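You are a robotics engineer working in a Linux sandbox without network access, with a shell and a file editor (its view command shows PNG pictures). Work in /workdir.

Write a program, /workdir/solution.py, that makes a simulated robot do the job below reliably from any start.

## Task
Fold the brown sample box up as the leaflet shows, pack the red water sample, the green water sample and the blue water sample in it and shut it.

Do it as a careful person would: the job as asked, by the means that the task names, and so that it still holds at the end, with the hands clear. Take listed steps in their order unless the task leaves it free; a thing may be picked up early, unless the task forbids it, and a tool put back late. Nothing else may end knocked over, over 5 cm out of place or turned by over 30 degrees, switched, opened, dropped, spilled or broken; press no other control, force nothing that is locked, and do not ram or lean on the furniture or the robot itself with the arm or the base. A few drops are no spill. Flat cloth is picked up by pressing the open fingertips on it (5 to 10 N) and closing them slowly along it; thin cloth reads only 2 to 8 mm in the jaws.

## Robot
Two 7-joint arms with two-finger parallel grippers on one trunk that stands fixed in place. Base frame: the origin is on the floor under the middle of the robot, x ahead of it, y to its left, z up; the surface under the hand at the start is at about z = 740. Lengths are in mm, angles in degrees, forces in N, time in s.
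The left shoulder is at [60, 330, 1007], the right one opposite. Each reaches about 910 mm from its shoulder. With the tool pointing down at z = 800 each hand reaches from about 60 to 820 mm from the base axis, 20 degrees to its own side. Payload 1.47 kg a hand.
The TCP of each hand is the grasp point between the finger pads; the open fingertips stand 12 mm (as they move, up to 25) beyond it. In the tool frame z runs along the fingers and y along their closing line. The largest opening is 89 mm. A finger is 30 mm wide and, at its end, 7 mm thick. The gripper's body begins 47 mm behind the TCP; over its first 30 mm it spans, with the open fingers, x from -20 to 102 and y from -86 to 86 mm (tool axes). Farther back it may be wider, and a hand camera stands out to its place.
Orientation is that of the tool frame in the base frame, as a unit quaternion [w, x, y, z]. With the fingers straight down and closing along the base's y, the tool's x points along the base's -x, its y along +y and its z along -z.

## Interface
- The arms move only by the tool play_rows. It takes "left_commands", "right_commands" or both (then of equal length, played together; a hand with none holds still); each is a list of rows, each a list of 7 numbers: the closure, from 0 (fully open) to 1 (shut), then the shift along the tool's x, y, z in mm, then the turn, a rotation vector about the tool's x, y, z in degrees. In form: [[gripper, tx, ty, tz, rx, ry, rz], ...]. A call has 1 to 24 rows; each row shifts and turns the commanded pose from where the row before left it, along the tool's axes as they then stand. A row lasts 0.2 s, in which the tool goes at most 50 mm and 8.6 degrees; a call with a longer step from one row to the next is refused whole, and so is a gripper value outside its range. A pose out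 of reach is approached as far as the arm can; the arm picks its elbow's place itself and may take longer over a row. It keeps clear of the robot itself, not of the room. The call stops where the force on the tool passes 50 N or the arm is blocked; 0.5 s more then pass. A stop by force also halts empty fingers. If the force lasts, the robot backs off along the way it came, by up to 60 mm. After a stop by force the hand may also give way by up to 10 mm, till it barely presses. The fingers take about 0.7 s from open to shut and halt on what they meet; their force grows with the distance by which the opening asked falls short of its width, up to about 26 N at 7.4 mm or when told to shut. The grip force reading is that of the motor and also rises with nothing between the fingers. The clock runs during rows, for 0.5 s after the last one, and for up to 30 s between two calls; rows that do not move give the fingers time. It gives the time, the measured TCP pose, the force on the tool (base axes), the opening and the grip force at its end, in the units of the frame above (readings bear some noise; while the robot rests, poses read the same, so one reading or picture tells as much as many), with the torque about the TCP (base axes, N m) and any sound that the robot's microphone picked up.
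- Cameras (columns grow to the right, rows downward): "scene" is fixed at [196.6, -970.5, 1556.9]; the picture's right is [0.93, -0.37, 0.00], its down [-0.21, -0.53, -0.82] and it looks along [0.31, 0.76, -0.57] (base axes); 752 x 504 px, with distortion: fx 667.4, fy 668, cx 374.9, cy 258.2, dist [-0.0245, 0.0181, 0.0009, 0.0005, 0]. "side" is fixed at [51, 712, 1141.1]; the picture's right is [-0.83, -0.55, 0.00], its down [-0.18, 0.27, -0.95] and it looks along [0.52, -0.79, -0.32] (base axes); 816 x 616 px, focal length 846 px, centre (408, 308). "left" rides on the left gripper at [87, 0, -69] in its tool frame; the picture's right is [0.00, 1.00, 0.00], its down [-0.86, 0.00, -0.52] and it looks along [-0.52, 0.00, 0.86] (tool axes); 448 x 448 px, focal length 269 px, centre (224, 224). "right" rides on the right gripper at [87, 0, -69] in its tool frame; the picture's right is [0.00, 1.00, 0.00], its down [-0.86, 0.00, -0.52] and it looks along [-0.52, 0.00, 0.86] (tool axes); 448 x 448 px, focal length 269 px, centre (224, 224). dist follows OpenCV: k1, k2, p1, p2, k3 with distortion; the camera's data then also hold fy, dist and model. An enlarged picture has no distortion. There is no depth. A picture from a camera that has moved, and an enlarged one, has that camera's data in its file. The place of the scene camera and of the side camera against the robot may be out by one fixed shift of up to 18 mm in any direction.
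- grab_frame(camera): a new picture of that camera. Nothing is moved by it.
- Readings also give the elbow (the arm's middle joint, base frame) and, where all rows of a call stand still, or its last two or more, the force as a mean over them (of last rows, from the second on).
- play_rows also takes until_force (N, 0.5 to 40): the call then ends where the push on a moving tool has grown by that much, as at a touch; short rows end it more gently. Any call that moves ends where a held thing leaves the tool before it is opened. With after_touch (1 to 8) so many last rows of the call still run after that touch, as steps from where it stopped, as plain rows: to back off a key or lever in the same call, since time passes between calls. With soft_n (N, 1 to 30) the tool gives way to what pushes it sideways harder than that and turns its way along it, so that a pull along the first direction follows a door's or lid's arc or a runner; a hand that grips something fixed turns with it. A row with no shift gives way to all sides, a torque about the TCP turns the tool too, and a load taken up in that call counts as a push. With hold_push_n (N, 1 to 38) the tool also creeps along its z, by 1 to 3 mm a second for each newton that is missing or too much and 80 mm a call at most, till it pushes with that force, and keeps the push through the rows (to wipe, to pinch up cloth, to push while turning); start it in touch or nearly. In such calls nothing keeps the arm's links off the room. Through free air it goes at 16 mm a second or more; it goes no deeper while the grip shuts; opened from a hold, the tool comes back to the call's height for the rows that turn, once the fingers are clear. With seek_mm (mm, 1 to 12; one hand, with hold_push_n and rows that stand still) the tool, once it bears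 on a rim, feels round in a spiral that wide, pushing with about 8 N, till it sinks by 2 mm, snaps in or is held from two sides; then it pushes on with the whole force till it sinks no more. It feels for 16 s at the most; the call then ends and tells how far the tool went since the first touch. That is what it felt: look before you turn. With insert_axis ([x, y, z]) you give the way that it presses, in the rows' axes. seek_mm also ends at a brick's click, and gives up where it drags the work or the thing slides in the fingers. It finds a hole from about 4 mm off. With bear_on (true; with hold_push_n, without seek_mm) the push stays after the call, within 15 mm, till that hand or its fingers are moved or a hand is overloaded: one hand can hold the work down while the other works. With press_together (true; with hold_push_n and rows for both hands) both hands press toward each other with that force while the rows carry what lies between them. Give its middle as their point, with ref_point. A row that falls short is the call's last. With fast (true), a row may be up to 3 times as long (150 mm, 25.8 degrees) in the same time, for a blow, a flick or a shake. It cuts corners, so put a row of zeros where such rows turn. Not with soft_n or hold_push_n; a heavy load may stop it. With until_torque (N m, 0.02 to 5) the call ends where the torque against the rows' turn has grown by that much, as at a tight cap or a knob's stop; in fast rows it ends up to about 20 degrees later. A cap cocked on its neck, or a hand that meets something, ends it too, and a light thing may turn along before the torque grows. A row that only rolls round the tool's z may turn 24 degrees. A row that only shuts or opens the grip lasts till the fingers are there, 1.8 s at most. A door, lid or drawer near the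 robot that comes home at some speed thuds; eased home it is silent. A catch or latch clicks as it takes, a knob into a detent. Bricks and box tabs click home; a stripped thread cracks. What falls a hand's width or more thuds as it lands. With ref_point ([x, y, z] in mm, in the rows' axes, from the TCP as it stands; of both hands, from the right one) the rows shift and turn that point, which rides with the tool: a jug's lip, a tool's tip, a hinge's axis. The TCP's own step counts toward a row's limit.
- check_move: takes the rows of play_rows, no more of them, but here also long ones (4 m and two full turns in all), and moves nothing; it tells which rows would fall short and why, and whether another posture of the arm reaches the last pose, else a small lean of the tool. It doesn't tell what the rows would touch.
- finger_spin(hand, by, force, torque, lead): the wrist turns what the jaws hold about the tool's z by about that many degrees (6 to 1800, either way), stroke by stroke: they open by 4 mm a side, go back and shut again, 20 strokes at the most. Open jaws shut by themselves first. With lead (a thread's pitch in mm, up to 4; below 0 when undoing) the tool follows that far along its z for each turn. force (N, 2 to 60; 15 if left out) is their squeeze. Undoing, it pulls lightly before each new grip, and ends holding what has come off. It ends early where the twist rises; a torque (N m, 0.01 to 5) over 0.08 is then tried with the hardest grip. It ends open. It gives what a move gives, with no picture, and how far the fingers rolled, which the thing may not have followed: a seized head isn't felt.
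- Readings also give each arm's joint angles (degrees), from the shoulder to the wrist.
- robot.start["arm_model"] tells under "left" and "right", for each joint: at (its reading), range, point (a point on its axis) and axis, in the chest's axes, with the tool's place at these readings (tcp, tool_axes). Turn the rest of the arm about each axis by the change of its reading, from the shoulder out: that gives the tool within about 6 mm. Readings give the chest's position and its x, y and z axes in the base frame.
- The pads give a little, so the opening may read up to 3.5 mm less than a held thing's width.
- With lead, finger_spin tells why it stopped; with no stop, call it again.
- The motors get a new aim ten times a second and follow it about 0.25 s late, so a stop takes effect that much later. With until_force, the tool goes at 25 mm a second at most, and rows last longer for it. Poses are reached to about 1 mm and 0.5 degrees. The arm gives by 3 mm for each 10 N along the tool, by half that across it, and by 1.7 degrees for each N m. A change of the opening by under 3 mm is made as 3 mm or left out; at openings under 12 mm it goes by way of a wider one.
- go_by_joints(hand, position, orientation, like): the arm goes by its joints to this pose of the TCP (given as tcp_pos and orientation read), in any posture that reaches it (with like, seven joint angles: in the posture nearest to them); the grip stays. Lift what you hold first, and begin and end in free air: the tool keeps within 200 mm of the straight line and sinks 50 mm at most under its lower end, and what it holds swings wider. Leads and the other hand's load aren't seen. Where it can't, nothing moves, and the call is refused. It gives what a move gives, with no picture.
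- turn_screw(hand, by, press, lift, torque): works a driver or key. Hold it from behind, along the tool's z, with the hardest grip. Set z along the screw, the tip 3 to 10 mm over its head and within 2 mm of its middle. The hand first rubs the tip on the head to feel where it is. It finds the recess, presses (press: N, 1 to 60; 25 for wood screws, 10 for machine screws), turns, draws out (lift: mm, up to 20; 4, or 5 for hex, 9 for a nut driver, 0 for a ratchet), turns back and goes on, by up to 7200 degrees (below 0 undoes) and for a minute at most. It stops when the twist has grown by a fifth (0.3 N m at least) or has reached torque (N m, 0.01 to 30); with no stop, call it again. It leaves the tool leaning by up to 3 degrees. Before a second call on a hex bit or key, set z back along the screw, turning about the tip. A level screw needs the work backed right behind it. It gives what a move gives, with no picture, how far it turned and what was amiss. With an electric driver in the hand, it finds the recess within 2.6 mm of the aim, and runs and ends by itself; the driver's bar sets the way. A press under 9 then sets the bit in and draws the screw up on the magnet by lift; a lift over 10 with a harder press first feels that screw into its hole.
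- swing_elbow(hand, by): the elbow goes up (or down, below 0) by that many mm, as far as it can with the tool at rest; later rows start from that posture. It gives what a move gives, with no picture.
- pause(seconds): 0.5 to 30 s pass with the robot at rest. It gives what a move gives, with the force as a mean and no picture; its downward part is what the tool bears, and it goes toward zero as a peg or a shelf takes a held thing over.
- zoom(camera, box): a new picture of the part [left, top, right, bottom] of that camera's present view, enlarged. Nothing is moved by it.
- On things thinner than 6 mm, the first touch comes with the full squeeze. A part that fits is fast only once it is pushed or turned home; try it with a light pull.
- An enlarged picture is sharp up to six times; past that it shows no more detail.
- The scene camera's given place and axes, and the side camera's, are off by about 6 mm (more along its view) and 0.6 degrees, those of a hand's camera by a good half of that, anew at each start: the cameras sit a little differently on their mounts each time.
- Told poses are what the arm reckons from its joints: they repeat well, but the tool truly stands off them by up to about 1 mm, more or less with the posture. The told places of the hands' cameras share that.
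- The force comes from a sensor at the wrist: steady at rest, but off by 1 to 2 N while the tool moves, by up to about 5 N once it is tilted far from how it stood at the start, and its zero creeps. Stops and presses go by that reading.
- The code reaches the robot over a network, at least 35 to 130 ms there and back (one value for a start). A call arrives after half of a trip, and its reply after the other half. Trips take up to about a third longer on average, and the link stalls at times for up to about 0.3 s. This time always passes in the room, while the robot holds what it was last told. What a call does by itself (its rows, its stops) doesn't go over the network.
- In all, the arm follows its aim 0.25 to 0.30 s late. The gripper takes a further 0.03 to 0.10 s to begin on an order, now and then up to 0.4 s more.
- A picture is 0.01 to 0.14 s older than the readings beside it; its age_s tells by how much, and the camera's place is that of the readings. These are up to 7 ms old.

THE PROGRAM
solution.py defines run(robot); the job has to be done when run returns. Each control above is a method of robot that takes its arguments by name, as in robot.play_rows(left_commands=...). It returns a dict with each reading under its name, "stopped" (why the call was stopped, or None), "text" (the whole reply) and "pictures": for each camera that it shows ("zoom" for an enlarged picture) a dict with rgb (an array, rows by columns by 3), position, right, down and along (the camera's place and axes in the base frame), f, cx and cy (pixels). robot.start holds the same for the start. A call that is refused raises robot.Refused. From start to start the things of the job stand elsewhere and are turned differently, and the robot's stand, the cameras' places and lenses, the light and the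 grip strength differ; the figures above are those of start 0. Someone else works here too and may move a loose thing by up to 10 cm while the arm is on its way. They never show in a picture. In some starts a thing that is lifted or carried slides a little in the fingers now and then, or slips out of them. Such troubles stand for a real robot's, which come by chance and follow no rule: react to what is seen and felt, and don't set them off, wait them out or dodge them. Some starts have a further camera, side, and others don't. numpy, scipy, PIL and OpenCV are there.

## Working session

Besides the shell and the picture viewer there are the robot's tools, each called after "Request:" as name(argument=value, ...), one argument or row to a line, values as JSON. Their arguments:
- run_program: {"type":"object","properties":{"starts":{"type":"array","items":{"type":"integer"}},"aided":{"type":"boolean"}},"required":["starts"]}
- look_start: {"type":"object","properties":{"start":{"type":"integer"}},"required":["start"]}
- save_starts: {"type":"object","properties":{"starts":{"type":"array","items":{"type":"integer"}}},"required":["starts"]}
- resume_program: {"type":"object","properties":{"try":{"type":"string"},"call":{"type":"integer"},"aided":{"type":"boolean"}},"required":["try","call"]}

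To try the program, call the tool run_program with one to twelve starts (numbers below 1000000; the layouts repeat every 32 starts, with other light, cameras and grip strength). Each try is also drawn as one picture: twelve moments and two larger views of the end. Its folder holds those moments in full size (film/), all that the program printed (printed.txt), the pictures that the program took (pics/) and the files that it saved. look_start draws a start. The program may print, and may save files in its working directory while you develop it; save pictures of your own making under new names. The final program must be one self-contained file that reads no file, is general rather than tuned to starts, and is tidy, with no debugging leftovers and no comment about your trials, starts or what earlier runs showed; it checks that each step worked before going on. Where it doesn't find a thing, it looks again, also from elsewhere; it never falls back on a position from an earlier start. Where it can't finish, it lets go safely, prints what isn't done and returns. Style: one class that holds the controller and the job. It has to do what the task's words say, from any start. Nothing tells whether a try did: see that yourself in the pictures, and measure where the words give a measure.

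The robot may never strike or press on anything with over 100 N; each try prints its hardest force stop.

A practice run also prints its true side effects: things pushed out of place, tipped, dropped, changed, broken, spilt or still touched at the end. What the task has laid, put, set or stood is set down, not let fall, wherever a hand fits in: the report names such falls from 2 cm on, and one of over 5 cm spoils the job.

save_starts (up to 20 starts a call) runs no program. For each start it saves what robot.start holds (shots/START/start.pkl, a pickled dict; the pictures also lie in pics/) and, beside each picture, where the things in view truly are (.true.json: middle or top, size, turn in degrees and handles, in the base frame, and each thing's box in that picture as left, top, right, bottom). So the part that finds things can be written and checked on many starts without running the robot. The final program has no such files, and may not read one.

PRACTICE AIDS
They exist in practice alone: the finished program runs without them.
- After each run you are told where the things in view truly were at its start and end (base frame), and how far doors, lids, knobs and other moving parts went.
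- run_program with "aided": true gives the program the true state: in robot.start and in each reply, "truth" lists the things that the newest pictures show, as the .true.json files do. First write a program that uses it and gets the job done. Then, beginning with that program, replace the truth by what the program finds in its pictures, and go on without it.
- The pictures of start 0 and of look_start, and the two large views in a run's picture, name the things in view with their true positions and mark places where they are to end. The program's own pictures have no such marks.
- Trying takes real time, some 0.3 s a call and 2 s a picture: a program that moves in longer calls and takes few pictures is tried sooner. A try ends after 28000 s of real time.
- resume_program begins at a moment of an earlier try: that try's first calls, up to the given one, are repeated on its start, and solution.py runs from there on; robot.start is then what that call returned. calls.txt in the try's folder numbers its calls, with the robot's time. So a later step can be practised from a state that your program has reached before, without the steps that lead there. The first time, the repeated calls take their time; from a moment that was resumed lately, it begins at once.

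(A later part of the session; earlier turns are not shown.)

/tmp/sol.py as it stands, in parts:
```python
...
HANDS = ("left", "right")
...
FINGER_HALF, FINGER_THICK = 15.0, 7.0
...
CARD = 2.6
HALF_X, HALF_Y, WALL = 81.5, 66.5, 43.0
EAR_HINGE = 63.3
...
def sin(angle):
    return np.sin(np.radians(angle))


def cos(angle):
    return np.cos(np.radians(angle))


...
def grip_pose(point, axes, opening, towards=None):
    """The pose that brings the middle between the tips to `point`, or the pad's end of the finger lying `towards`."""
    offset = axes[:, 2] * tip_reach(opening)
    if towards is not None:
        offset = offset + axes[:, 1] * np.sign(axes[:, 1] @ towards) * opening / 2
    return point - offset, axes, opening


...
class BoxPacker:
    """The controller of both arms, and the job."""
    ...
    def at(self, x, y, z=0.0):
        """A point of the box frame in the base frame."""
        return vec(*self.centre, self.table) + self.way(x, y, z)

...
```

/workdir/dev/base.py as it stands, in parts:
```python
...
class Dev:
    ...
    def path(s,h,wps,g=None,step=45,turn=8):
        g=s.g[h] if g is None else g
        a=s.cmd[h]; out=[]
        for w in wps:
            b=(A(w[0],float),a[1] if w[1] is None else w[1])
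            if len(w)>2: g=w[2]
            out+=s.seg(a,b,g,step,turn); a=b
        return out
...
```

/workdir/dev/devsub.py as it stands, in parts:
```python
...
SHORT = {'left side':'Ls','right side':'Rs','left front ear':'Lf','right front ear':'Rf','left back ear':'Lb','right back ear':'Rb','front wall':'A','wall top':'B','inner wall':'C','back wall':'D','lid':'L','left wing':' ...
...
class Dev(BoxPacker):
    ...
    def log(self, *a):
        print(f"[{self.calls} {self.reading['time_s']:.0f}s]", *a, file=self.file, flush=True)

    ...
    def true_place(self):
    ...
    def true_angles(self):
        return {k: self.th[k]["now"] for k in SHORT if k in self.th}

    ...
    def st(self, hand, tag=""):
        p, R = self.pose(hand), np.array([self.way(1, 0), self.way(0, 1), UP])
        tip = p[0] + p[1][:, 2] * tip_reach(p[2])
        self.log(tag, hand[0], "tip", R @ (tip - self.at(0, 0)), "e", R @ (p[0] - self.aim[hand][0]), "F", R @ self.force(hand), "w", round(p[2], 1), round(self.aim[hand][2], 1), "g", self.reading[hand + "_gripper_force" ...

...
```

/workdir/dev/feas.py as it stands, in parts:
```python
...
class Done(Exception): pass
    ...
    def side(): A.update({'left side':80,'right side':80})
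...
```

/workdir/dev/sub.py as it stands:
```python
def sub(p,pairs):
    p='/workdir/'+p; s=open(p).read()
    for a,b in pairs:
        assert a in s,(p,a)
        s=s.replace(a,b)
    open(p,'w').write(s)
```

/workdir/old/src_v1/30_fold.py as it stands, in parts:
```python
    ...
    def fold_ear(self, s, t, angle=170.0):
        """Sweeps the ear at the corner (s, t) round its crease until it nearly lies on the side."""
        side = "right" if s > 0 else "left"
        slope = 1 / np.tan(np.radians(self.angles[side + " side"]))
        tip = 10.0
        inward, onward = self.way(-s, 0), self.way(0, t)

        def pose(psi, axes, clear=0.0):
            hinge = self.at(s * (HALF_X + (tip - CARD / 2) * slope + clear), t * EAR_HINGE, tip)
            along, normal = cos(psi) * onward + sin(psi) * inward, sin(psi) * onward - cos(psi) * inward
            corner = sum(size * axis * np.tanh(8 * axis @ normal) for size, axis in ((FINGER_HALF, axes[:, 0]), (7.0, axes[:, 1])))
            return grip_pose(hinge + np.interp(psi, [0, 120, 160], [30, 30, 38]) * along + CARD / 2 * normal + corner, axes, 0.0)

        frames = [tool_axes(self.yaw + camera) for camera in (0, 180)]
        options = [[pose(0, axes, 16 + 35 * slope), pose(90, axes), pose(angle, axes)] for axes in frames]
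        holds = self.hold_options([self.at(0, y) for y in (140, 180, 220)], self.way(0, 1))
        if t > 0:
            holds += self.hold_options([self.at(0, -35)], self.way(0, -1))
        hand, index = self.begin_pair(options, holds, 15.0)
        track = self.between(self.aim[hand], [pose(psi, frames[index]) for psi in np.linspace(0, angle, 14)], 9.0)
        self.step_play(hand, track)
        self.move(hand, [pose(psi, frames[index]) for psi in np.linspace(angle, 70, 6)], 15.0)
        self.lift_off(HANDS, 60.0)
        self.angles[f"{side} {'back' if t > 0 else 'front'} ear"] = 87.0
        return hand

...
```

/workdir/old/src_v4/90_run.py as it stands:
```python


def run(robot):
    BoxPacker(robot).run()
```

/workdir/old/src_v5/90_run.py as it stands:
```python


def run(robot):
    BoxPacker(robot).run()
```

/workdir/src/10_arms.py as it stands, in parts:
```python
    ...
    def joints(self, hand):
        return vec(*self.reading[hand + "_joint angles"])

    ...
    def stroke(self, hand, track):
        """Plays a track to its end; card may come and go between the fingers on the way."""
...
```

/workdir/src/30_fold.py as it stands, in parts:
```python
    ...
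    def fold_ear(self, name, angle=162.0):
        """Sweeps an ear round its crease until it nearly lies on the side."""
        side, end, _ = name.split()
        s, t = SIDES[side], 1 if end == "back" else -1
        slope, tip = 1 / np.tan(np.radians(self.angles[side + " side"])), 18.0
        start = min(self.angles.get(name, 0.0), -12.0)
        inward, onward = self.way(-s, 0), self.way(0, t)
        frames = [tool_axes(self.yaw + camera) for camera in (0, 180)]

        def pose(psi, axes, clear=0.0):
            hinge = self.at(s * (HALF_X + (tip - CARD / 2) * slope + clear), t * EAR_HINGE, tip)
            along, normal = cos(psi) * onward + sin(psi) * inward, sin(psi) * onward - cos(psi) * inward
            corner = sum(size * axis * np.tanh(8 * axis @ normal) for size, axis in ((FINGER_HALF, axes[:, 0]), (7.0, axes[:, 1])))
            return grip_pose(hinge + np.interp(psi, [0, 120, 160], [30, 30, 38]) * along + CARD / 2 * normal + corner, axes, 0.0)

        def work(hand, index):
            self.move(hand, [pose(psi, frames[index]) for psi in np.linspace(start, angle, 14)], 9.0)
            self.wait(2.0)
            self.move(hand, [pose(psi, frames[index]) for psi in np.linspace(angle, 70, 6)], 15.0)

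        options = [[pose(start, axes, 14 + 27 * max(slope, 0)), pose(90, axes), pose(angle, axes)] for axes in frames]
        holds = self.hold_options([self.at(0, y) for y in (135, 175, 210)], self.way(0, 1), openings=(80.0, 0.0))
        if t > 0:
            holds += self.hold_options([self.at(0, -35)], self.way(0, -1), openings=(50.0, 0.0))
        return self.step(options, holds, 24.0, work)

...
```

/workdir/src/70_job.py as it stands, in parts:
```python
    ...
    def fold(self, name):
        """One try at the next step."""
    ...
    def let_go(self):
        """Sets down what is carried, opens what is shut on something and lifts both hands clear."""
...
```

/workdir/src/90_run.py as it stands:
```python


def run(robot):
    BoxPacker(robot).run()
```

```bash
cd /workdir && cat > dev/slid.py <<'E'
import re, sys
sys.path.insert(0,'dev')
from latch import parse
import numpy as np
tab={}
for run in sys.argv[1:]:
    t = open(run + "/log.txt").read()
    for m in re.finditer(r"####  fold the ([\w ]+)\n(.*?)(?=####|## END)", t, re.S):
        body = m[2]
        h = re.search(r"hover at \[(.*?)\] (\S+)", body); p = re.search(r"## pair \d+ (\w+) (\d+) \w+ (\d+)", body)
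        if not p or not h: continue
        c = re.search(r"check\d.*? at \[(.*?)\] (\S+)", body[p.start():])
        if not c: continue
        d = np.array(c[1].split(), float) - np.array(h[1].split(), float); a = np.radians(float(h[2]))
        tab.setdefault(m[1], []).append(f"{p[1][0]}{p[2]}/{p[3]}:{d[0]*np.cos(a)+d[1]*np.sin(a):.0f},{-d[0]*np.sin(a)+d[1]*np.cos(a):.0f},{float(c[2])-float(h[2]):.0f}")
for k, v in tab.items():
    print(k, " ".join(v))
E
python3 dev/slid.py runs/058_*; echo; python3 dev/slid.py runs/057_* | grep ear
```

```text
left side l1/80:-1,1,-0 l1/83:0,1,0 l1/80:-1,0,0 l1/8:-1,3,-0 l0/80:-2,-1,0 l1/80:-1,1,0 l1/11:-0,2,-0 r0/80:2,-3,-0 l1/20:-1,0,0 l1/20:-0,3,-0 l0/46:-2,0,0 l1/80:-1,1,0
right side r1/32:-2,2,0 r0/32:-1,2,-0 l1/4:-3,-2,1 l0/32:-2,-1,0 l1/4:-2,-1,1 r1/32:-3,1,0 r0/32:-1,2,-0 r1/32:-0,-2,-0 r0/9:0,1,0 l1/4:-3,-2,1 l1/4:-2,-2,0 l1/4:-3,-2,0
left back ear l1/48:3,-1,1 l1/46:-1,0,0 r1/74:-1,-0,0 l1/48:0,-0,0 r1/74:-1,-1,0 l1/48:1,-0,0 l1/48:5,-1,2 r0/46:7,-2,1 l1/46:0,-0,0 r1/74:-1,-1,0 r1/74:-1,-1,0 r1/74:-0,-0,0
right back ear l1/48:-7,-0,-1 l1/54:-5,0,-1 l1/42:-6,-3,-1 l1/48:-4,-1,-1 r1/74:-3,-1,0 l1/48:-3,-0,-0 r0/74:-0,1,-0 r0/46:-1,-3,-1 r0/74:0,1,-0 r1/74:-2,-2,0 r1/74:-2,-1,0 l1/42:-10,-3,-2
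left front ear l1/0:-0,-0,0 l1/0:0,1,0 l1/28:9,4,-0 l1/0:-0,-0,0 l1/8:1,-0,0 l1/0:0,-0,-0 l1/0:1,1,0 r0/40:13,36,-0 l1/46:3,3,1 l1/2:-0,0,0 l1/20:19,-24,-1 l1/28:12,2,2
right front ear l1/40:-13,3,-2 l1/46:-16,8,-3 l1/2:-0,0,-0 l1/20:-16,30,1 l1/2:-1,0,-0 l1/40:-9,29,1 l1/46:-5,11,1 r0/40:0,-1,0 l1/46:-16,14,-3 l1/2:-1,-1,-0 l1/2:-2,0,-0 l1/2:-1,0,-0
inner wall l1/8:-3,-0,0 l1/23:-1,3,0 l1/20:-1,-2,0 l1/23:-3,1,0 l1/20:-1,-3,0 l1/23:-2,2,0 l1/23:-1,3,0 r0/8:2,-2,-0 l1/23:-0,3,0 l1/20:-1,-2,0 l1/20:-1,-1,0 l1/20:-1,-1,0
front wall l1/20:-3,-1,0 l1/23:-1,2,0 l1/20:-1,-2,0 l1/20:-2,-0,0 l1/20:-0,-1,-0 l1/23:-2,-0,0 l1/23:-1,2,0 r0/20:2,-1,0 l1/23:-2,2,0 l0/20:-0,-3,0 l1/20:-1,-1,-0 l1/20:-0,-3,-0
wall top l2/16:-6,-5,-0 l1/23:-2,1,1 l1/16:-3,-5,0 l2/16:-4,-4,-1 l1/16:-3,-5,-0 l2/16:-4,-1,-0 l2/23:-4,-3,0 r1/16:5,-2,0 l2/23:-4,-4,0 l1/16:-2,-17,0 l1/16:-3,-5,0 l1/16:-3,-4,0
left wing r1/9:-1,2,0 r1/10:-1,0,0 r1/9:-1,3,-0 r1/10:-1,-1,-0 r1/9:-1,2,-0 l1/20:-1,1,0 l0/32:-27,-25,0 l1/4:-1,2,0 r0/20:1,-1,-1 r1/10:-3,-0,-0 r1/10:-2,1,0
right wing l1/20:-3,0,0 l1/32:-2,-1,0 l0/20:29,-30,0 l1/32:-3,-3,0 l0/20:20,-31,-1 r0/32:-1,2,-0 l0/32:2,2,0 r0/32:-1,3,0 l0/32:2,1,0 l0/32:-116,106,-119 l1/32:-2,-2,0
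flap r0/20:-2,1,-0 r0/9:-2,-0,-0 r0/20:-1,1,0 r0/20:-16,-5,29 r0/20:-1,1,0 r1/9:0,3,-0 l1/11:2,-0,0 r1/7:1,1,0 l1/8:3,-0,0 l1/11:3,-0,0 r0/9:-2,-0,-0
back wall r0/0:-1,0,-0 r3/0:-2,-0,0 r0/0:-0,-1,-0 r2/0:-1,0,0 r0/0:-1,-0,0 r3/0:-0,9,1 l0/0:1,-1,0 r1/0:1,1,-0 l2/0:1,-0,0 l0/0:1,-0,0 r3/0:-1,-1,0
lid r0/0:1,-5,-0 r0/0:-1,-3,1 r0/0:0,-3,0 r0/0:0,-4,-1 r0/0:-0,-4,-0 r1/0:-3,-23,-0 l1/0:0,-4,-0 r1/0:-1,-4,-0 l1/0:0,-4,-0 l1/0:0,-3,0 r0/0:0,-2,0

left back ear l0/74:2,-2,0 r1/74:-1,-1,0 r1/57:3,-1,1 r1/57:5,-2,1 l1/74:-0,1,0 r1/74:-1,-0,0 l1/46:-0,0,0 l1/48:1,-1,0 r0/46:12,-5,2 r1/74:-1,0,0
right back ear r0/40:-4,-2,-1 r1/74:-2,-2,0 l1/42:-5,-3,-1 l0/22:-3,-2,-1 r0/42:-0,0,-0 r1/74:-3,-2,0 r0/77:-0,1,0 l1/48:-9,-1,-2 r0/46:-0,-2,-1 l1/42:-6,-3,-1
left front ear r0/6:1,0,0 l1/28:3,2,-1 r1/17:-1,0,0 r1/17:-0,-0,0 r0/42:16,10,3 l1/2:0,-0,0 l1/26:-1,3,0 l1/0:-0,-0,0 r0/40:14,6,1 l1/28:27,-20,0
right front ear r0/6:0,-0,0 l1/4:-1,-1,-0 l1/2:0,0,0 l1/2:-0,0,-0 r0/42:-3,4,-1 l1/2:-0,-0,0 l1/26:-13,8,-3 l1/40:-13,38,361 r0/40:1,1,0 l1/2:-0,-0,0
```

```bash
cd /workdir && cat build.py exp/watch.py; grep "####" runs/058_start57/log.txt | head -12; grep -A22 "fold the right front ear" runs/058_start57/log.txt | tail -14 | cut -c1-260; sed -n 1,40p runs/058_start57/printed.txt | cut -c1-200
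```

```text
#!/usr/bin/env python3
"""build.py            -> final program
build.py dev [guided] [RUN CALL] [extra.py] -> dev program (resuming from the state saved in RUN at CALL)"""
import sys,glob,pickle,os
parts=[open(p).read() for p in sorted(glob.glob('/workdir/src/[0-8]*.py'))]
a=sys.argv[1:]
if a:
    parts.append(open('/workdir/dev/devsub.py').read())
    resume='None'
    runs=[x for x in a if x.startswith('runs/')]
    if runs:
        call=int(a[a.index(runs[0])+1]); states=pickle.load(open(f'/workdir/{runs[0]}/dev.pkl','rb'))[1]
        k=max(c for c in states if c<=call); print('state of call',k,states[k]['todo'][:1])
        resume=f'({call}, pickle.loads({pickle.dumps(states[k])!r}))'
    parts.append(f'''

Dev.guided = {'guided' in a}
RESUME = {resume}
if RESUME:
    Dev.do_job = Dev.go_on


def run(robot):
    Dev(robot, RESUME).run()
''')
    parts+=['\n\n'+open(x).read() for x in a if x.endswith('.py')]
else:
    parts.append(open('/workdir/src/90_run.py').read())
open(os.environ.get('OUT','/workdir/solution.py'),'w').write(''.join(parts))
compile(''.join(parts),'solution.py','exec')
Dev.watch, Dev.chunk, Dev.watched = ("A", "B", "C"), 99, ("inner wall",)
[13 16s] ####  fold the left side
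[36 71s] ####  slide the box
[74 155s] ####  fold the right side
[96 201s] ####  fold the left back ear
[111 226s] ####  fold the right back ear
[125 250s] ####  fold the left front ear
[139 274s] ####  fold the right front ear
[174 340s] ####  fold the inner wall
[195 377s] ####  fold the front wall
[217 412s] ####  fold the wall top
[249 456s] ####  fold the left wing
[273 500s] ####  fold the right wing
[146 288s] 22 l tip [ 47.1 -49.   18. ] e [0. 0. 0.] F [-0.1  0.2  0.3] w 0.0 0.0 g 22.4
[146 288s] ## STOP stopped in row 22 (right hand): the force on the tool passed its limit at 50 N (the readings are from after the stop); t
[146 288s] ## TROUBLE the left hand is blocked
[147 289s]  1 l tip [ 48.1 -50.4  16.3] e [ 1.  -1.3 -1. ] F [-0.1 -1.6  0.4] w 13.5 14.0 g 0.1
[148 290s]  2 l tip [ 48.6 -49.2  69.4] e [ 1.6 -0.2 -0.7] F [-0.1 -0.2 -0.2] w 14.0 14.0 g 0.0
[149 291s]  3 r tip [ -7.9 178.6  69.9] e [ 1.1  0.5 -1.7] F [-0.5 -0.1  0. ] w 79.7 80.0 g 0.0
[150 292s]  1 r tip [ -7.8 178.6  71.7] e [0.1 0.  0.2] F [ 0.  -0.1  0.1] w 79.7 80.0 g 0.0
[151 294s]  6 l tip [  27.1 -105.3  303. ] e [-1.2  0.2  0.1] F [ 0.1  0.  -0.1] w 88.8 88.9 g 0.0
[151 294s]  6 r tip [ 25.  274.2 302.6] e [-0.2 -0.3 -0.1] F [ 0.  -0.1 -0.2] w 88.3 88.9 g 0.1
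[151 294s] elbows (array([  78.,  316., 1304.]), array([0., 0., 0.]), 4) (array([  23., -311., 1302.]), array([0., 0., 0.]), 24)
[154 300s] 16 l tip [   1.  -154.8  303.6] e [-0.9 -0.4  0.7] F [ 0.1 -0.2  0.2] w 88.8 88.9 g 0.0
[154 300s] 16 r tip [  3.4 305.8 302.1] e [-1.   0.2 -0.6] F [-0.2 -0.1  0.2] w 88.3 88.9 g 0.1
[154 300s] elbows (array([ 103.,  310., 1301.]), array([0., 0., 0.]), 0) (array([  62., -342., 1304.]), array([0., 0., 0.]), 12)
[157 309s] 11 l tip [-40.5 -97.9 303.3] e [-1.5  0.2  0.4] F [ 0.1 -0.1  0.1] w 88.8 88.9 g 0.0
While trying to fold the right front ear: the left hand is blocked.
The box is folded, packed and shut.
```

```bash
cd /workdir && cat > exp/ear.py <<'E'
def _stroke(self, hand, track):
    if len(track) < 18 or not self.bearing:
        return BoxPacker.stroke(self, hand, track)
    other = HANDS[hand == "left"]
    for k in range(0, len(track), 2):
        try:
            BoxPacker.stroke(self, hand, track[k:k + 2])
        finally:
            self.st(other, "   other")
            self.fresh = set()
            self.robot.grab_frame(camera="scene")
            p = self.true_place()
            self.log("   J", self.joints(other).round(), self.joints(hand).round(), p and (p[0], round(p[1], 1)), " ".join(f"{SHORT[k]}={x:.0f}" for k, x in self.true_angles().items() if abs(x) > 1.5 and SHORT[k] in ("Rs", "Rf", "D", "L")))
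Dev.stroke = _stroke
def _go(self):
    try:
        self.fold(self.todo[0])
    except Trouble as e:
        self.log("## TROUBLE", e)
        self.let_go()
Dev.do_job = _go
E
python3 build.py dev runs/058_start57 139 exp/ear.py
```

```text
state of call 139 ['right front ear']
```

Request:
resume_program(
  try="058_start57",
  call=139,
  aided=true,
)

```text
start 57: the program ran to its end; ended at 298 s after 30 calls; force stops 1, the hardest at 50 N; side effects: none; picture: runs/059_start57/film.png
truly, at the start (base frame, mm): brown sample box middle [545.0, -18.0, 741.0], turned -104.0 degrees; red water sample middle [283.0, -87.0, 754.0], turned -60.0 degrees; brown sample box inside top [547.0, -18.0, 743.0], turned -104.0 degrees; green water sample middle [395.0, -178.0, 754.0], turned 11.0 degrees; blue water sample middle [540.0, 177.0, 754.0], turned 36.0 degrees; brown sample box right front ear middle [432.0, -96.0, 741.0], turned to -0.0 degrees (shut 90.0, open 0.0); brown sample box right side middle [520.0, -118.0, 741.0], turned to 0.0 degrees (shut 90.0, open 0.0); brown sample box left front ear middle [483.0, 104.0, 741.0], turned to -0.0 degrees (shut 90.0, open 0.0); brown sample box right back ear middle [605.0, -139.0, 741.0], turned to 0.0 degrees (shut 90.0, open 0.0); brown sample box front wall middle [460.0, 4.0, 741.0], turned to -0.0 degrees (shut 90.0, open 0.0); brown sample box wall top middle [435.0, 10.0, 741.0], turned to -0.0 degrees (shut 90.0, open 0.0); brown sample box inner wall middle [412.0, 16.0, 741.0], turned to 0.0 degrees (shut 90.0, open 0.0); brown sample box left side middle [570.0, 82.0, 741.0], turned to 0.0 degrees (shut 90.0, open 0.0); brown sample box back wall middle [631.0, -40.0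, 741.0], turned to -0.0 degrees (shut 90.0, open 0.0); brown sample box right lid wing middle [691.0, -151.0, 741.0], turned to 0.0 degrees (shut 90.0, open 0.0); brown sample box left back ear middle [655.0, 60.0, 741.0], turned to 0.0 degrees (shut 90.0, open 0.0)
truly, at the end (base frame, mm): brown sample box middle [493.0, -17.0, 742.0], turned 178.0 degrees; red water sample middle [283.0, -87.0, 754.0], turned -60.0 degrees; brown sample box inside top [493.0, -18.0, 743.0], turned 178.0 degrees; green water sample middle [580.0, -340.0, 754.0], turned -1.0 degrees; blue water sample middle [601.0, 220.0, 754.0], turned -12.0 degrees; brown sample box lid flap middle [484.0, -266.0, 742.0], turned to 0.3 degrees (shut 90.0, open 0.0); brown sample box right lid wing middle [394.0, -187.0, 742.0], turned to 0.7 degrees (shut 90.0, open 0.0); brown sample box lid middle [487.0, -188.0, 741.0], turned to 0.0 degrees (shut 90.0, open 0.0); brown sample box right back ear middle [431.0, -77.0, 765.0], turned to 92.8 degrees (shut 90.0, open 0.0); brown sample box inner wall middle [498.0, 121.0, 742.0], turned to -0.0 degrees (shut 90.0, open 0.0); brown sample box left lid wing middle [580.0, -194.0, 742.0], turned to 0.7 degrees (shut 90.0, open 0.0); brown sample box right front ear middle [436.0, 60.0, 765.0], turned to 64.9 degrees (shut 90.0, open 0.0); brown sample box back wall middle [490.0, -105.0, 742.0], turned to -0.0 degrees (shut 90.0, open 0.0)
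truly, parts that move: brown sample box right front ear turns from 90 (shut) to 0 (open) degrees: -0 at the start, -58.3 to 90.8 on the way, 64.9 at the end; brown sample box right side turns from 90 (shut) to 0 (open) degrees: 0 at the start, 0 to 154.3 on the way, 84.5 at the end; brown sample box left front ear turns from 90 (shut) to 0 (open) degrees: -0 at the start, -49.7 to 160.1 on the way, 90 at the end; brown sample box right back ear turns from 90 (shut) to 0 (open) degrees: 0 at the start, -58.2 to 164.3 on the way, 92.8 at the end; brown sample box front wall turns from 90 (shut) to 0 (open) degrees: -0 at the start, -0 to 0.6 on the way, 0 at the end; brown sample box wall top turns from 90 (shut) to 0 (open) degrees: -0 at the start, -0 to -0 on the way, -0 at the end; brown sample box inner wall turns from 90 (shut) to 0 (open) degrees: 0 at the start, 0 to 0 on the way, -0 at the end; brown sample box left side turns from 90 (shut) to 0 (open) degrees: 0 at the start, 0 to 151.9 on the way, 83.2 at the end
The box is folded, packed and shut.
```

```bash
cd /workdir; grep -v elbows runs/059_start57/log.txt | sed -E 's/^\[([0-9]+) [0-9]+s\]/\1/; s/\[ +/[/g; s/  +/ /g; s/array//' | sed -n '3,50p' | cut -c1-170
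```

```text
143 ## agreement 0.73 0.7 -0.2
143 ## hover at [474.5 1.3] -180.5 err [-0.1 -0.8] 0.1 true Ls=83 Rs=83 Lf=90 Rf=-31 Lb=89 Rb=93
144 3 r tip [-0.6 173.9 6.7] e [-0.6 -1. 0.2] F [-0.2 -0.4 0.3] w 79.7 80.0 g 0.1
144 ## pair 27 left 1 right 20
145 5 r tip [-2.2 173.6 3.2] e [-2.3 -1.3 -4.5] F [6.1 3.6 24. ] w 83.2 80.0 g 13.4
146 2 l tip [131.1 -81. 18.7] e [-0.6 0.3 0.7] F [-0.1 -0.2 0.2] w 0.0 0.0 g 23.1
147 2 l tip [114. -80.9 17.9] e [-0.9 0.4 -0.1] F [0.3 -0.1 0.1] w 0.0 0.0 g 22.6
147 other r tip [-1.1 174.2 3.2] e [0. -0.1 7.2] F [6. 3.8 24. ] w 83.2 80.0 g 13.2
148 J [-2. 19. 21. 134. -14. 29. 121.] [27. 6. 12. 145. -3. 29. 41.] (([474.9, 2. ]), 179.2) Rs=83 Rf=-26
149 2 l tip [103.8 -87.4 18.7] e [-0.4 1. 0.7] F [0.4 0.3 -0.3] w 0.0 0.0 g 22.7
149 other r tip [-1.1 174.2 3.2] e [0. -0.1 7.2] F [6. 3.7 24. ] w 83.2 80.0 g 13.3
150 J [-2. 19. 21. 134. -14. 29. 121.] [26. 7. 11. 145. -3. 29. 39.] (([474.9, 2. ]), 179.2) Rs=89 Rf=-11
151 2 l tip [95.6 -95.2 18.4] e [-0.9 0.5 0.4] F [0.4 -0.2 0.3] w 0.0 0.0 g 22.2
151 other r tip [-1.1 174.2 3.2] e [0. -0.1 7.2] F [5.9 3.7 24. ] w 83.2 80.0 g 13.2
152 J [-2. 19. 21. 134. -14. 29. 121.] [25. 7. 11. 144. -3. 29. 38.] (([474.9, 2. ]), 179.2) Rs=90 Rf=5
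153 2 l tip [84.4 -97.1 18.4] e [-0.8 0.4 0.4] F [1. -0.4 0. ] w 0.0 0.0 g 22.7
153 other r tip [-1.1 174.2 3.2] e [0. -0.1 7.2] F [6. 3.7 24. ] w 83.2 80.0 g 12.9
154 J [-2. 19. 21. 134. -14. 29. 121.] [24. 8. 10. 142. -3. 30. 37.] (([474.9, 2. ]), 179.2) Rs=90 Rf=25
155 2 l tip [72.7 -87.8 18.6] e [-0.8 -0.3 0.6] F [0.9 -1.6 -0.1] w 0.0 0.0 g 22.6
155 other r tip [-1.1 174.2 3.2] e [0. -0.1 7.2] F [5.9 3.6 23.9] w 83.2 80.0 g 13.1
156 J [-2. 19. 21. 134. -14. 29. 121.] [25. 10. 10. 139. -4. 31. 38.] (([474.9, 2.2]), 179.3) Rs=92 Rf=57
157 2 l tip [63.4 -77.6 18.1] e [-0.5 -0.8 0.1] F [1.4 -3.7 0.6] w 0.0 0.0 g 22.0
157 other r tip [-1.4 174.2 3.3] e [-0.3 -0.1 7.3] F [5.5 3.6 23.2] w 83.2 80.0 g 12.4
158 J [-2. 19. 21. 134. -14. 29. 121.] [25. 13. 10. 136. -4. 32. 38.] (([475.6, 2.1]), 179.5) Rs=92 Rf=91
159 2 l tip [54.1 -75.8 16.9] e [2.1 -5.4 -1.1] F [5.8 -11.4 3.3] w 0.0 0.0 g 22.7
159 other r tip [-3.9 177.1 3. ] e [-2.6 2.8 7.1] F [2.6 6.8 22.2] w 82.9 80.0 g 11.6
160 J [-1. 19. 20. 134. -14. 28. 122.] [25. 14. 10. 134. -5. 33. 38.] (([483.4, -1.5]), 178.0) Rs=92 Rf=91
161 2 l tip [41.6 -73.5 16.9] e [1.9 -8.2 -1.1] F [6.8 -16.3 4.9] w 0.0 0.0 g 22.4
161 other r tip [-6.8 180.3 2.7] e [-5.3 6. 6.8] F [0.3 11.3 23.3] w 82.9 80.0 g 12.3
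162 J [-1. 19. 20. 134. -15. 27. 122.] [25. 16. 9. 131. -5. 34. 38.] (([493.6, -6.4]), 176.2) Rs=92 Rf=91
163 2 l tip [42.3 -68. 16.2] e [0. 0. 0.] F [-0.1 0.7 0. ] w 0.0 0.0 g 22.3
163 ## STOP stopped in row 2 (right hand): the force on the tool passed its limit at 50 N (the readings are from after the stop); th
163 other r tip [-9.6 181.1 3.4] e [-8. 6.7 8.8] F [0.4 -0.9 3.5] w 79.1 80.0 g 1.4
164 J [-1. 19. 20. 134. -15. 27. 122.] [25. 16. 9. 131. -5. 34. 38.] (([492.9, -16.6]), 178.2) Rs=85 Rf=77
164 ## TROUBLE the left hand is blocked
165 1 l tip [41.8 -69.7 16. ] e [-0.5 -1.7 0.5] F [-0.3 -0.5 -0.1] w 14.0 14.0 g 0.0
166 2 l tip [41.9 -69.4 70.3] e [-0.4 -1.4 0.2] F [0.1 -0.1 -0.1] w 14.0 14.0 g 0.1
167 3 r tip [-8.3 181.1 68.7] e [0.8 -0.1 -2. ] F [0.2 0. 0. ] w 78.3 80.0 g 0.1
168 1 r tip [-8.8 181.1 71.1] e [-0.5 -0. 0.3] F [0. 0. 0.] w 78.3 80.0 g 0.0
169 7 l tip [179.6 -396.4 255.2] e [0.8 0.1 0.2] F [0. -0.3 0. ] w 14.0 14.0 g 0.0
169 7 r tip [172.1 403.4 264.9] e [-0.4 0.1 0.9] F [-0.2 -0.5 0.1] w 78.3 80.0 g 0.0
169 ## END ['right front ear', 'inner wall', 'front wall', 'wall top', 'left wing', 'right wing', 'flap', 'back wall', 'lid']
```

```bash
cd /workdir && mkdir -p old/src_v6 && cp src/* old/src_v6/ && cat dev/sub.py && python3 - <<'E'
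import sys; sys.path.insert(0,'dev')
from sub import sub
sub('src/30_fold.py', [
('''        """Sweeps an ear round its crease until it nearly lies on the side."""
''','''        """Sweeps an ear round its crease until it nearly lies on the side. The finger slides up on it while it
        crosses the tabs' slot, since an ear that is dragged inwards or down catches there."""
'''),
('''        slope, tip = 1 / np.tan(np.radians(self.angles[side + " side"])), 18.0
''','''        slope = 1 / np.tan(np.radians(self.angles[side + " side"]))
'''),
('''            hinge = self.at(s * (HALF_X + (tip - CARD / 2) * slope + clear), t * EAR_HINGE, tip)
''','''            radius, tip = (np.interp(psi, [0, 60, 102, 130, 160], values) for values in ([42, 37, 27, 37, 37], [17, 17, 27, 20, 18]))
            hinge = self.at(s * (HALF_X + (tip - CARD / 2) * slope + clear), t * EAR_HINGE, tip)
'''),
('''            corner = sum(size * axis * np.tanh(8 * axis @ normal) for size, axis in ((FINGER_HALF, axes[:, 0]), (7.0, axes[:, 1])))
            return grip_pose(hinge + np.interp(psi, [0, 120, 160], [30, 30, 38]) * along + CARD / 2 * normal + corner, axes, 0.0)
''','''            behind = CARD / 2 + FINGER_HALF * abs(cos(psi)) + FINGER_THICK * abs(sin(psi))
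            return grip_pose(hinge + radius * along + behind * normal, axes, 0.0)
'''),
])
E
python3 build.py dev runs/058_start57 139 exp/ear.py
```

```text
def sub(p,pairs):
    p='/workdir/'+p; s=open(p).read()
    for a,b in pairs:
        assert a in s,(p,a)
        s=s.replace(a,b)
    open(p,'w').write(s)
state of call 139 ['right front ear']
```

Request:
resume_program(
  try="058_start57",
  call=139,
  aided=true,
)

```text
start 57: the program ran to its end; ended at 306 s after 41 calls; force stops 0; side effects: none; picture: runs/060_start57/film.png
truly, at the start (base frame, mm): brown sample box middle [545.0, -18.0, 741.0], turned -104.0 degrees; red water sample middle [283.0, -87.0, 754.0], turned -60.0 degrees; brown sample box inside top [547.0, -18.0, 743.0], turned -104.0 degrees; green water sample middle [395.0, -178.0, 754.0], turned 11.0 degrees; blue water sample middle [540.0, 177.0, 754.0], turned 36.0 degrees; brown sample box right front ear middle [432.0, -96.0, 741.0], turned to -0.0 degrees (shut 90.0, open 0.0); brown sample box right side middle [520.0, -118.0, 741.0], turned to 0.0 degrees (shut 90.0, open 0.0); brown sample box left front ear middle [483.0, 104.0, 741.0], turned to -0.0 degrees (shut 90.0, open 0.0); brown sample box right back ear middle [605.0, -139.0, 741.0], turned to 0.0 degrees (shut 90.0, open 0.0); brown sample box front wall middle [460.0, 4.0, 741.0], turned to -0.0 degrees (shut 90.0, open 0.0); brown sample box wall top middle [435.0, 10.0, 741.0], turned to -0.0 degrees (shut 90.0, open 0.0); brown sample box inner wall middle [412.0, 16.0, 741.0], turned to 0.0 degrees (shut 90.0, open 0.0); brown sample box left side middle [570.0, 82.0, 741.0], turned to 0.0 degrees (shut 90.0, open 0.0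); brown sample box back wall middle [631.0, -40.0, 741.0], turned to -0.0 degrees (shut 90.0, open 0.0); brown sample box right lid wing middle [691.0, -151.0, 741.0], turned to 0.0 degrees (shut 90.0, open 0.0); brown sample box left back ear middle [655.0, 60.0, 741.0], turned to 0.0 degrees (shut 90.0, open 0.0)
truly, at the end (base frame, mm): brown sample box middle [475.0, 2.0, 742.0], turned 179.0 degrees; red water sample middle [283.0, -87.0, 754.0], turned -60.0 degrees; brown sample box inside top [475.0, 0.0, 743.0], turned 179.0 degrees; green water sample middle [580.0, -340.0, 754.0], turned -1.0 degrees; blue water sample middle [601.0, 220.0, 754.0], turned -12.0 degrees; brown sample box lid flap middle [472.0, -248.0, 742.0], turned to 0.3 degrees (shut 90.0, open 0.0); brown sample box right lid wing middle [380.0, -171.0, 742.0], turned to 0.3 degrees (shut 90.0, open 0.0); brown sample box lid middle [473.0, -169.0, 742.0], turned to 0.0 degrees (shut 90.0, open 0.0); brown sample box inner wall middle [476.0, 140.0, 742.0], turned to -0.0 degrees (shut 90.0, open 0.0); brown sample box wall top middle [476.0, 115.0, 742.0], turned to -0.0 degrees (shut 90.0, open 0.0); brown sample box right front ear middle [419.0, 65.0, 766.0], turned to 91.8 degrees (shut 90.0, open 0.0); brown sample box right back ear middle [415.0, -59.0, 765.0], turned to 92.9 degrees (shut 90.0, open 0.0); brown sample box left lid wing middle [566.0, -173.0, 742.0], turned to 0.2 degrees (shut 90.0, open 0.0)
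truly, parts that move: brown sample box right front ear turns from 90 (shut) to 0 (open) degrees: -0 at the start, -31.2 to 162.7 on the way, 91.8 at the end; brown sample box right side turns from 90 (shut) to 0 (open) degrees: 0 at the start, 0 to 92 on the way, 84.3 at the end; brown sample box left front ear turns from 90 (shut) to 0 (open) degrees: -0 at the start, -0 to 90.1 on the way, 90 at the end; brown sample box right back ear turns from 90 (shut) to 0 (open) degrees: 0 at the start, 0 to 92.9 on the way, 92.9 at the end; brown sample box front wall turns from 90 (shut) to 0 (open) degrees: -0 at the start, -0 to 0.4 on the way, 0.3 at the end; brown sample box wall top turns from 90 (shut) to 0 (open) degrees: -0 at the start, -0 to -0 on the way, -0 at the end; brown sample box inner wall turns from 90 (shut) to 0 (open) degrees: 0 at the start, 0 to 0 on the way, -0 at the end; brown sample box left side turns from 90 (shut) to 0 (open) degrees: 0 at the start, 0 to 83.2 on the way, 83.2 at the end
The box is folded, packed and shut.
```

```bash
cd /workdir; grep -v -E "elbows|other" runs/060_start57/log.txt | sed -E 's/^\[([0-9]+) [0-9]+s\]/\1/; s/\[ +/[/g; s/  +/ /g; s/array//; s/J \[.*\] \(\(/(/; s/ w 0.0 0.0.*//' | sed -n '7,40p' | cut -c1-170
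```

```text
145 5 r tip [-2. 208.8 3.2] e [-2.2 -1.1 -4.7] F [5.8 3.9 25.7] w 83.7 80.0 g 13.5
146 2 l tip [136.7 -90.2 17.4] e [-0.2 -0.2 0.4] F [-0. 0.1 0. ]
147 2 l tip [119.8 -90.1 17.1] e [-0.3 -0.2 0.1] F [-0.1 -0. -0.3]
148 ([474.6, 2.1]), 179.5) Rs=83 Rf=-28
149 2 l tip [111.3 -98.5 17.5] e [-0.7 0.1 0.5] F [0.4 0.1 0.1]
150 ([474.9, 2. ]), 179.2) Rs=84 Rf=-13
151 2 l tip [100. -105.1 17.6] e [-0.7 -0.2 0.6] F [0.8 0. -0.1]
152 ([474.9, 2. ]), 179.2) Rs=88
153 2 l tip [90.5 -106.6 16.9] e [-0.3 0.5 -0.1] F [0.5 0.1 -0.1]
154 ([474.9, 2. ]), 179.2) Rs=90 Rf=11
155 2 l tip [80.1 -106.2 17.4] e [-0.1 0.4 0.4] F [0.7 -0.3 0.2]
156 ([474.9, 2.2]), 179.3) Rs=90 Rf=26
157 2 l tip [69.4 -103.1 17.3] e [0.1 -0.1 0.3] F [0.8 -0.3 0. ]
158 ([474.9, 2.2]), 179.3) Rs=90 Rf=41
159 2 l tip [59.3 -95.5 17.5] e [-0.5 0.4 0.5] F [1.2 -0.4 -0.2]
160 ([474.9, 2.2]), 179.3) Rs=92 Rf=58
161 2 l tip [54.6 -85. 20.4] e [-0.1 0.2 0.4] F [-0.2 -0.9 -0.1]
162 ([474.9, 2.2]), 179.3) Rs=92 Rf=77
163 2 l tip [53.4 -73.5 24.3] e [-0.4 -0.1 0.8] F [0.6 -1.5 -0.3]
164 ([474.9, 2.2]), 179.3) Rs=91 Rf=98 D=2
165 2 l tip [51.5 -64.9 24.8] e [-0.2 -0. -0.2] F [0.2 -1.3 0.4]
166 ([474.9, 2.2]), 179.3) Rs=89 Rf=118 D=2
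167 2 l tip [46. -55.8 22.2] e [-0.5 0.1 0.7] F [0.1 -0.9 0. ]
168 ([474.8, 2. ]), 179.0) Rs=89 Rf=128 D=2
169 2 l tip [45.6 -46.2 19.9] e [-1. 0.1 0.6] F [-0.9 -0.9 0.3]
170 ([474.8, 2. ]), 179.0) Rs=89 Rf=140 D=2
171 2 l tip [50.7 -37.7 19. ] e [-1. 0.1 0.6] F [-0.5 -0.6 0.4]
172 ([474.8, 2. ]), 179.0) Rs=87 Rf=155 D=2
173 1 l tip [55.1 -33.8 17.8] e [0.1 -0.2 -0.2] F [-0.4 -0.5 -0.2]
174 ([474.9, 2.2]), 179.3) Rs=86 Rf=163
176 7 l tip [55.4 -87.4 19.8] e [0.1 -0.1 0.5] F [-0. 0.2 -0.2]
177 2 l tip [54.7 -87.2 70.6] e [0. 0. 0.] F [0.2 0. -0.1]
177 3 r tip [2.5 209.7 64.2] e [0. 0. 0.] F [0.2 -0.1 -0.4] w 78.3 80.0 g 0.0
177 ## STOP stopped in row 3 (right hand): the held thing left the tool; the commanded pose is now the measured one
```

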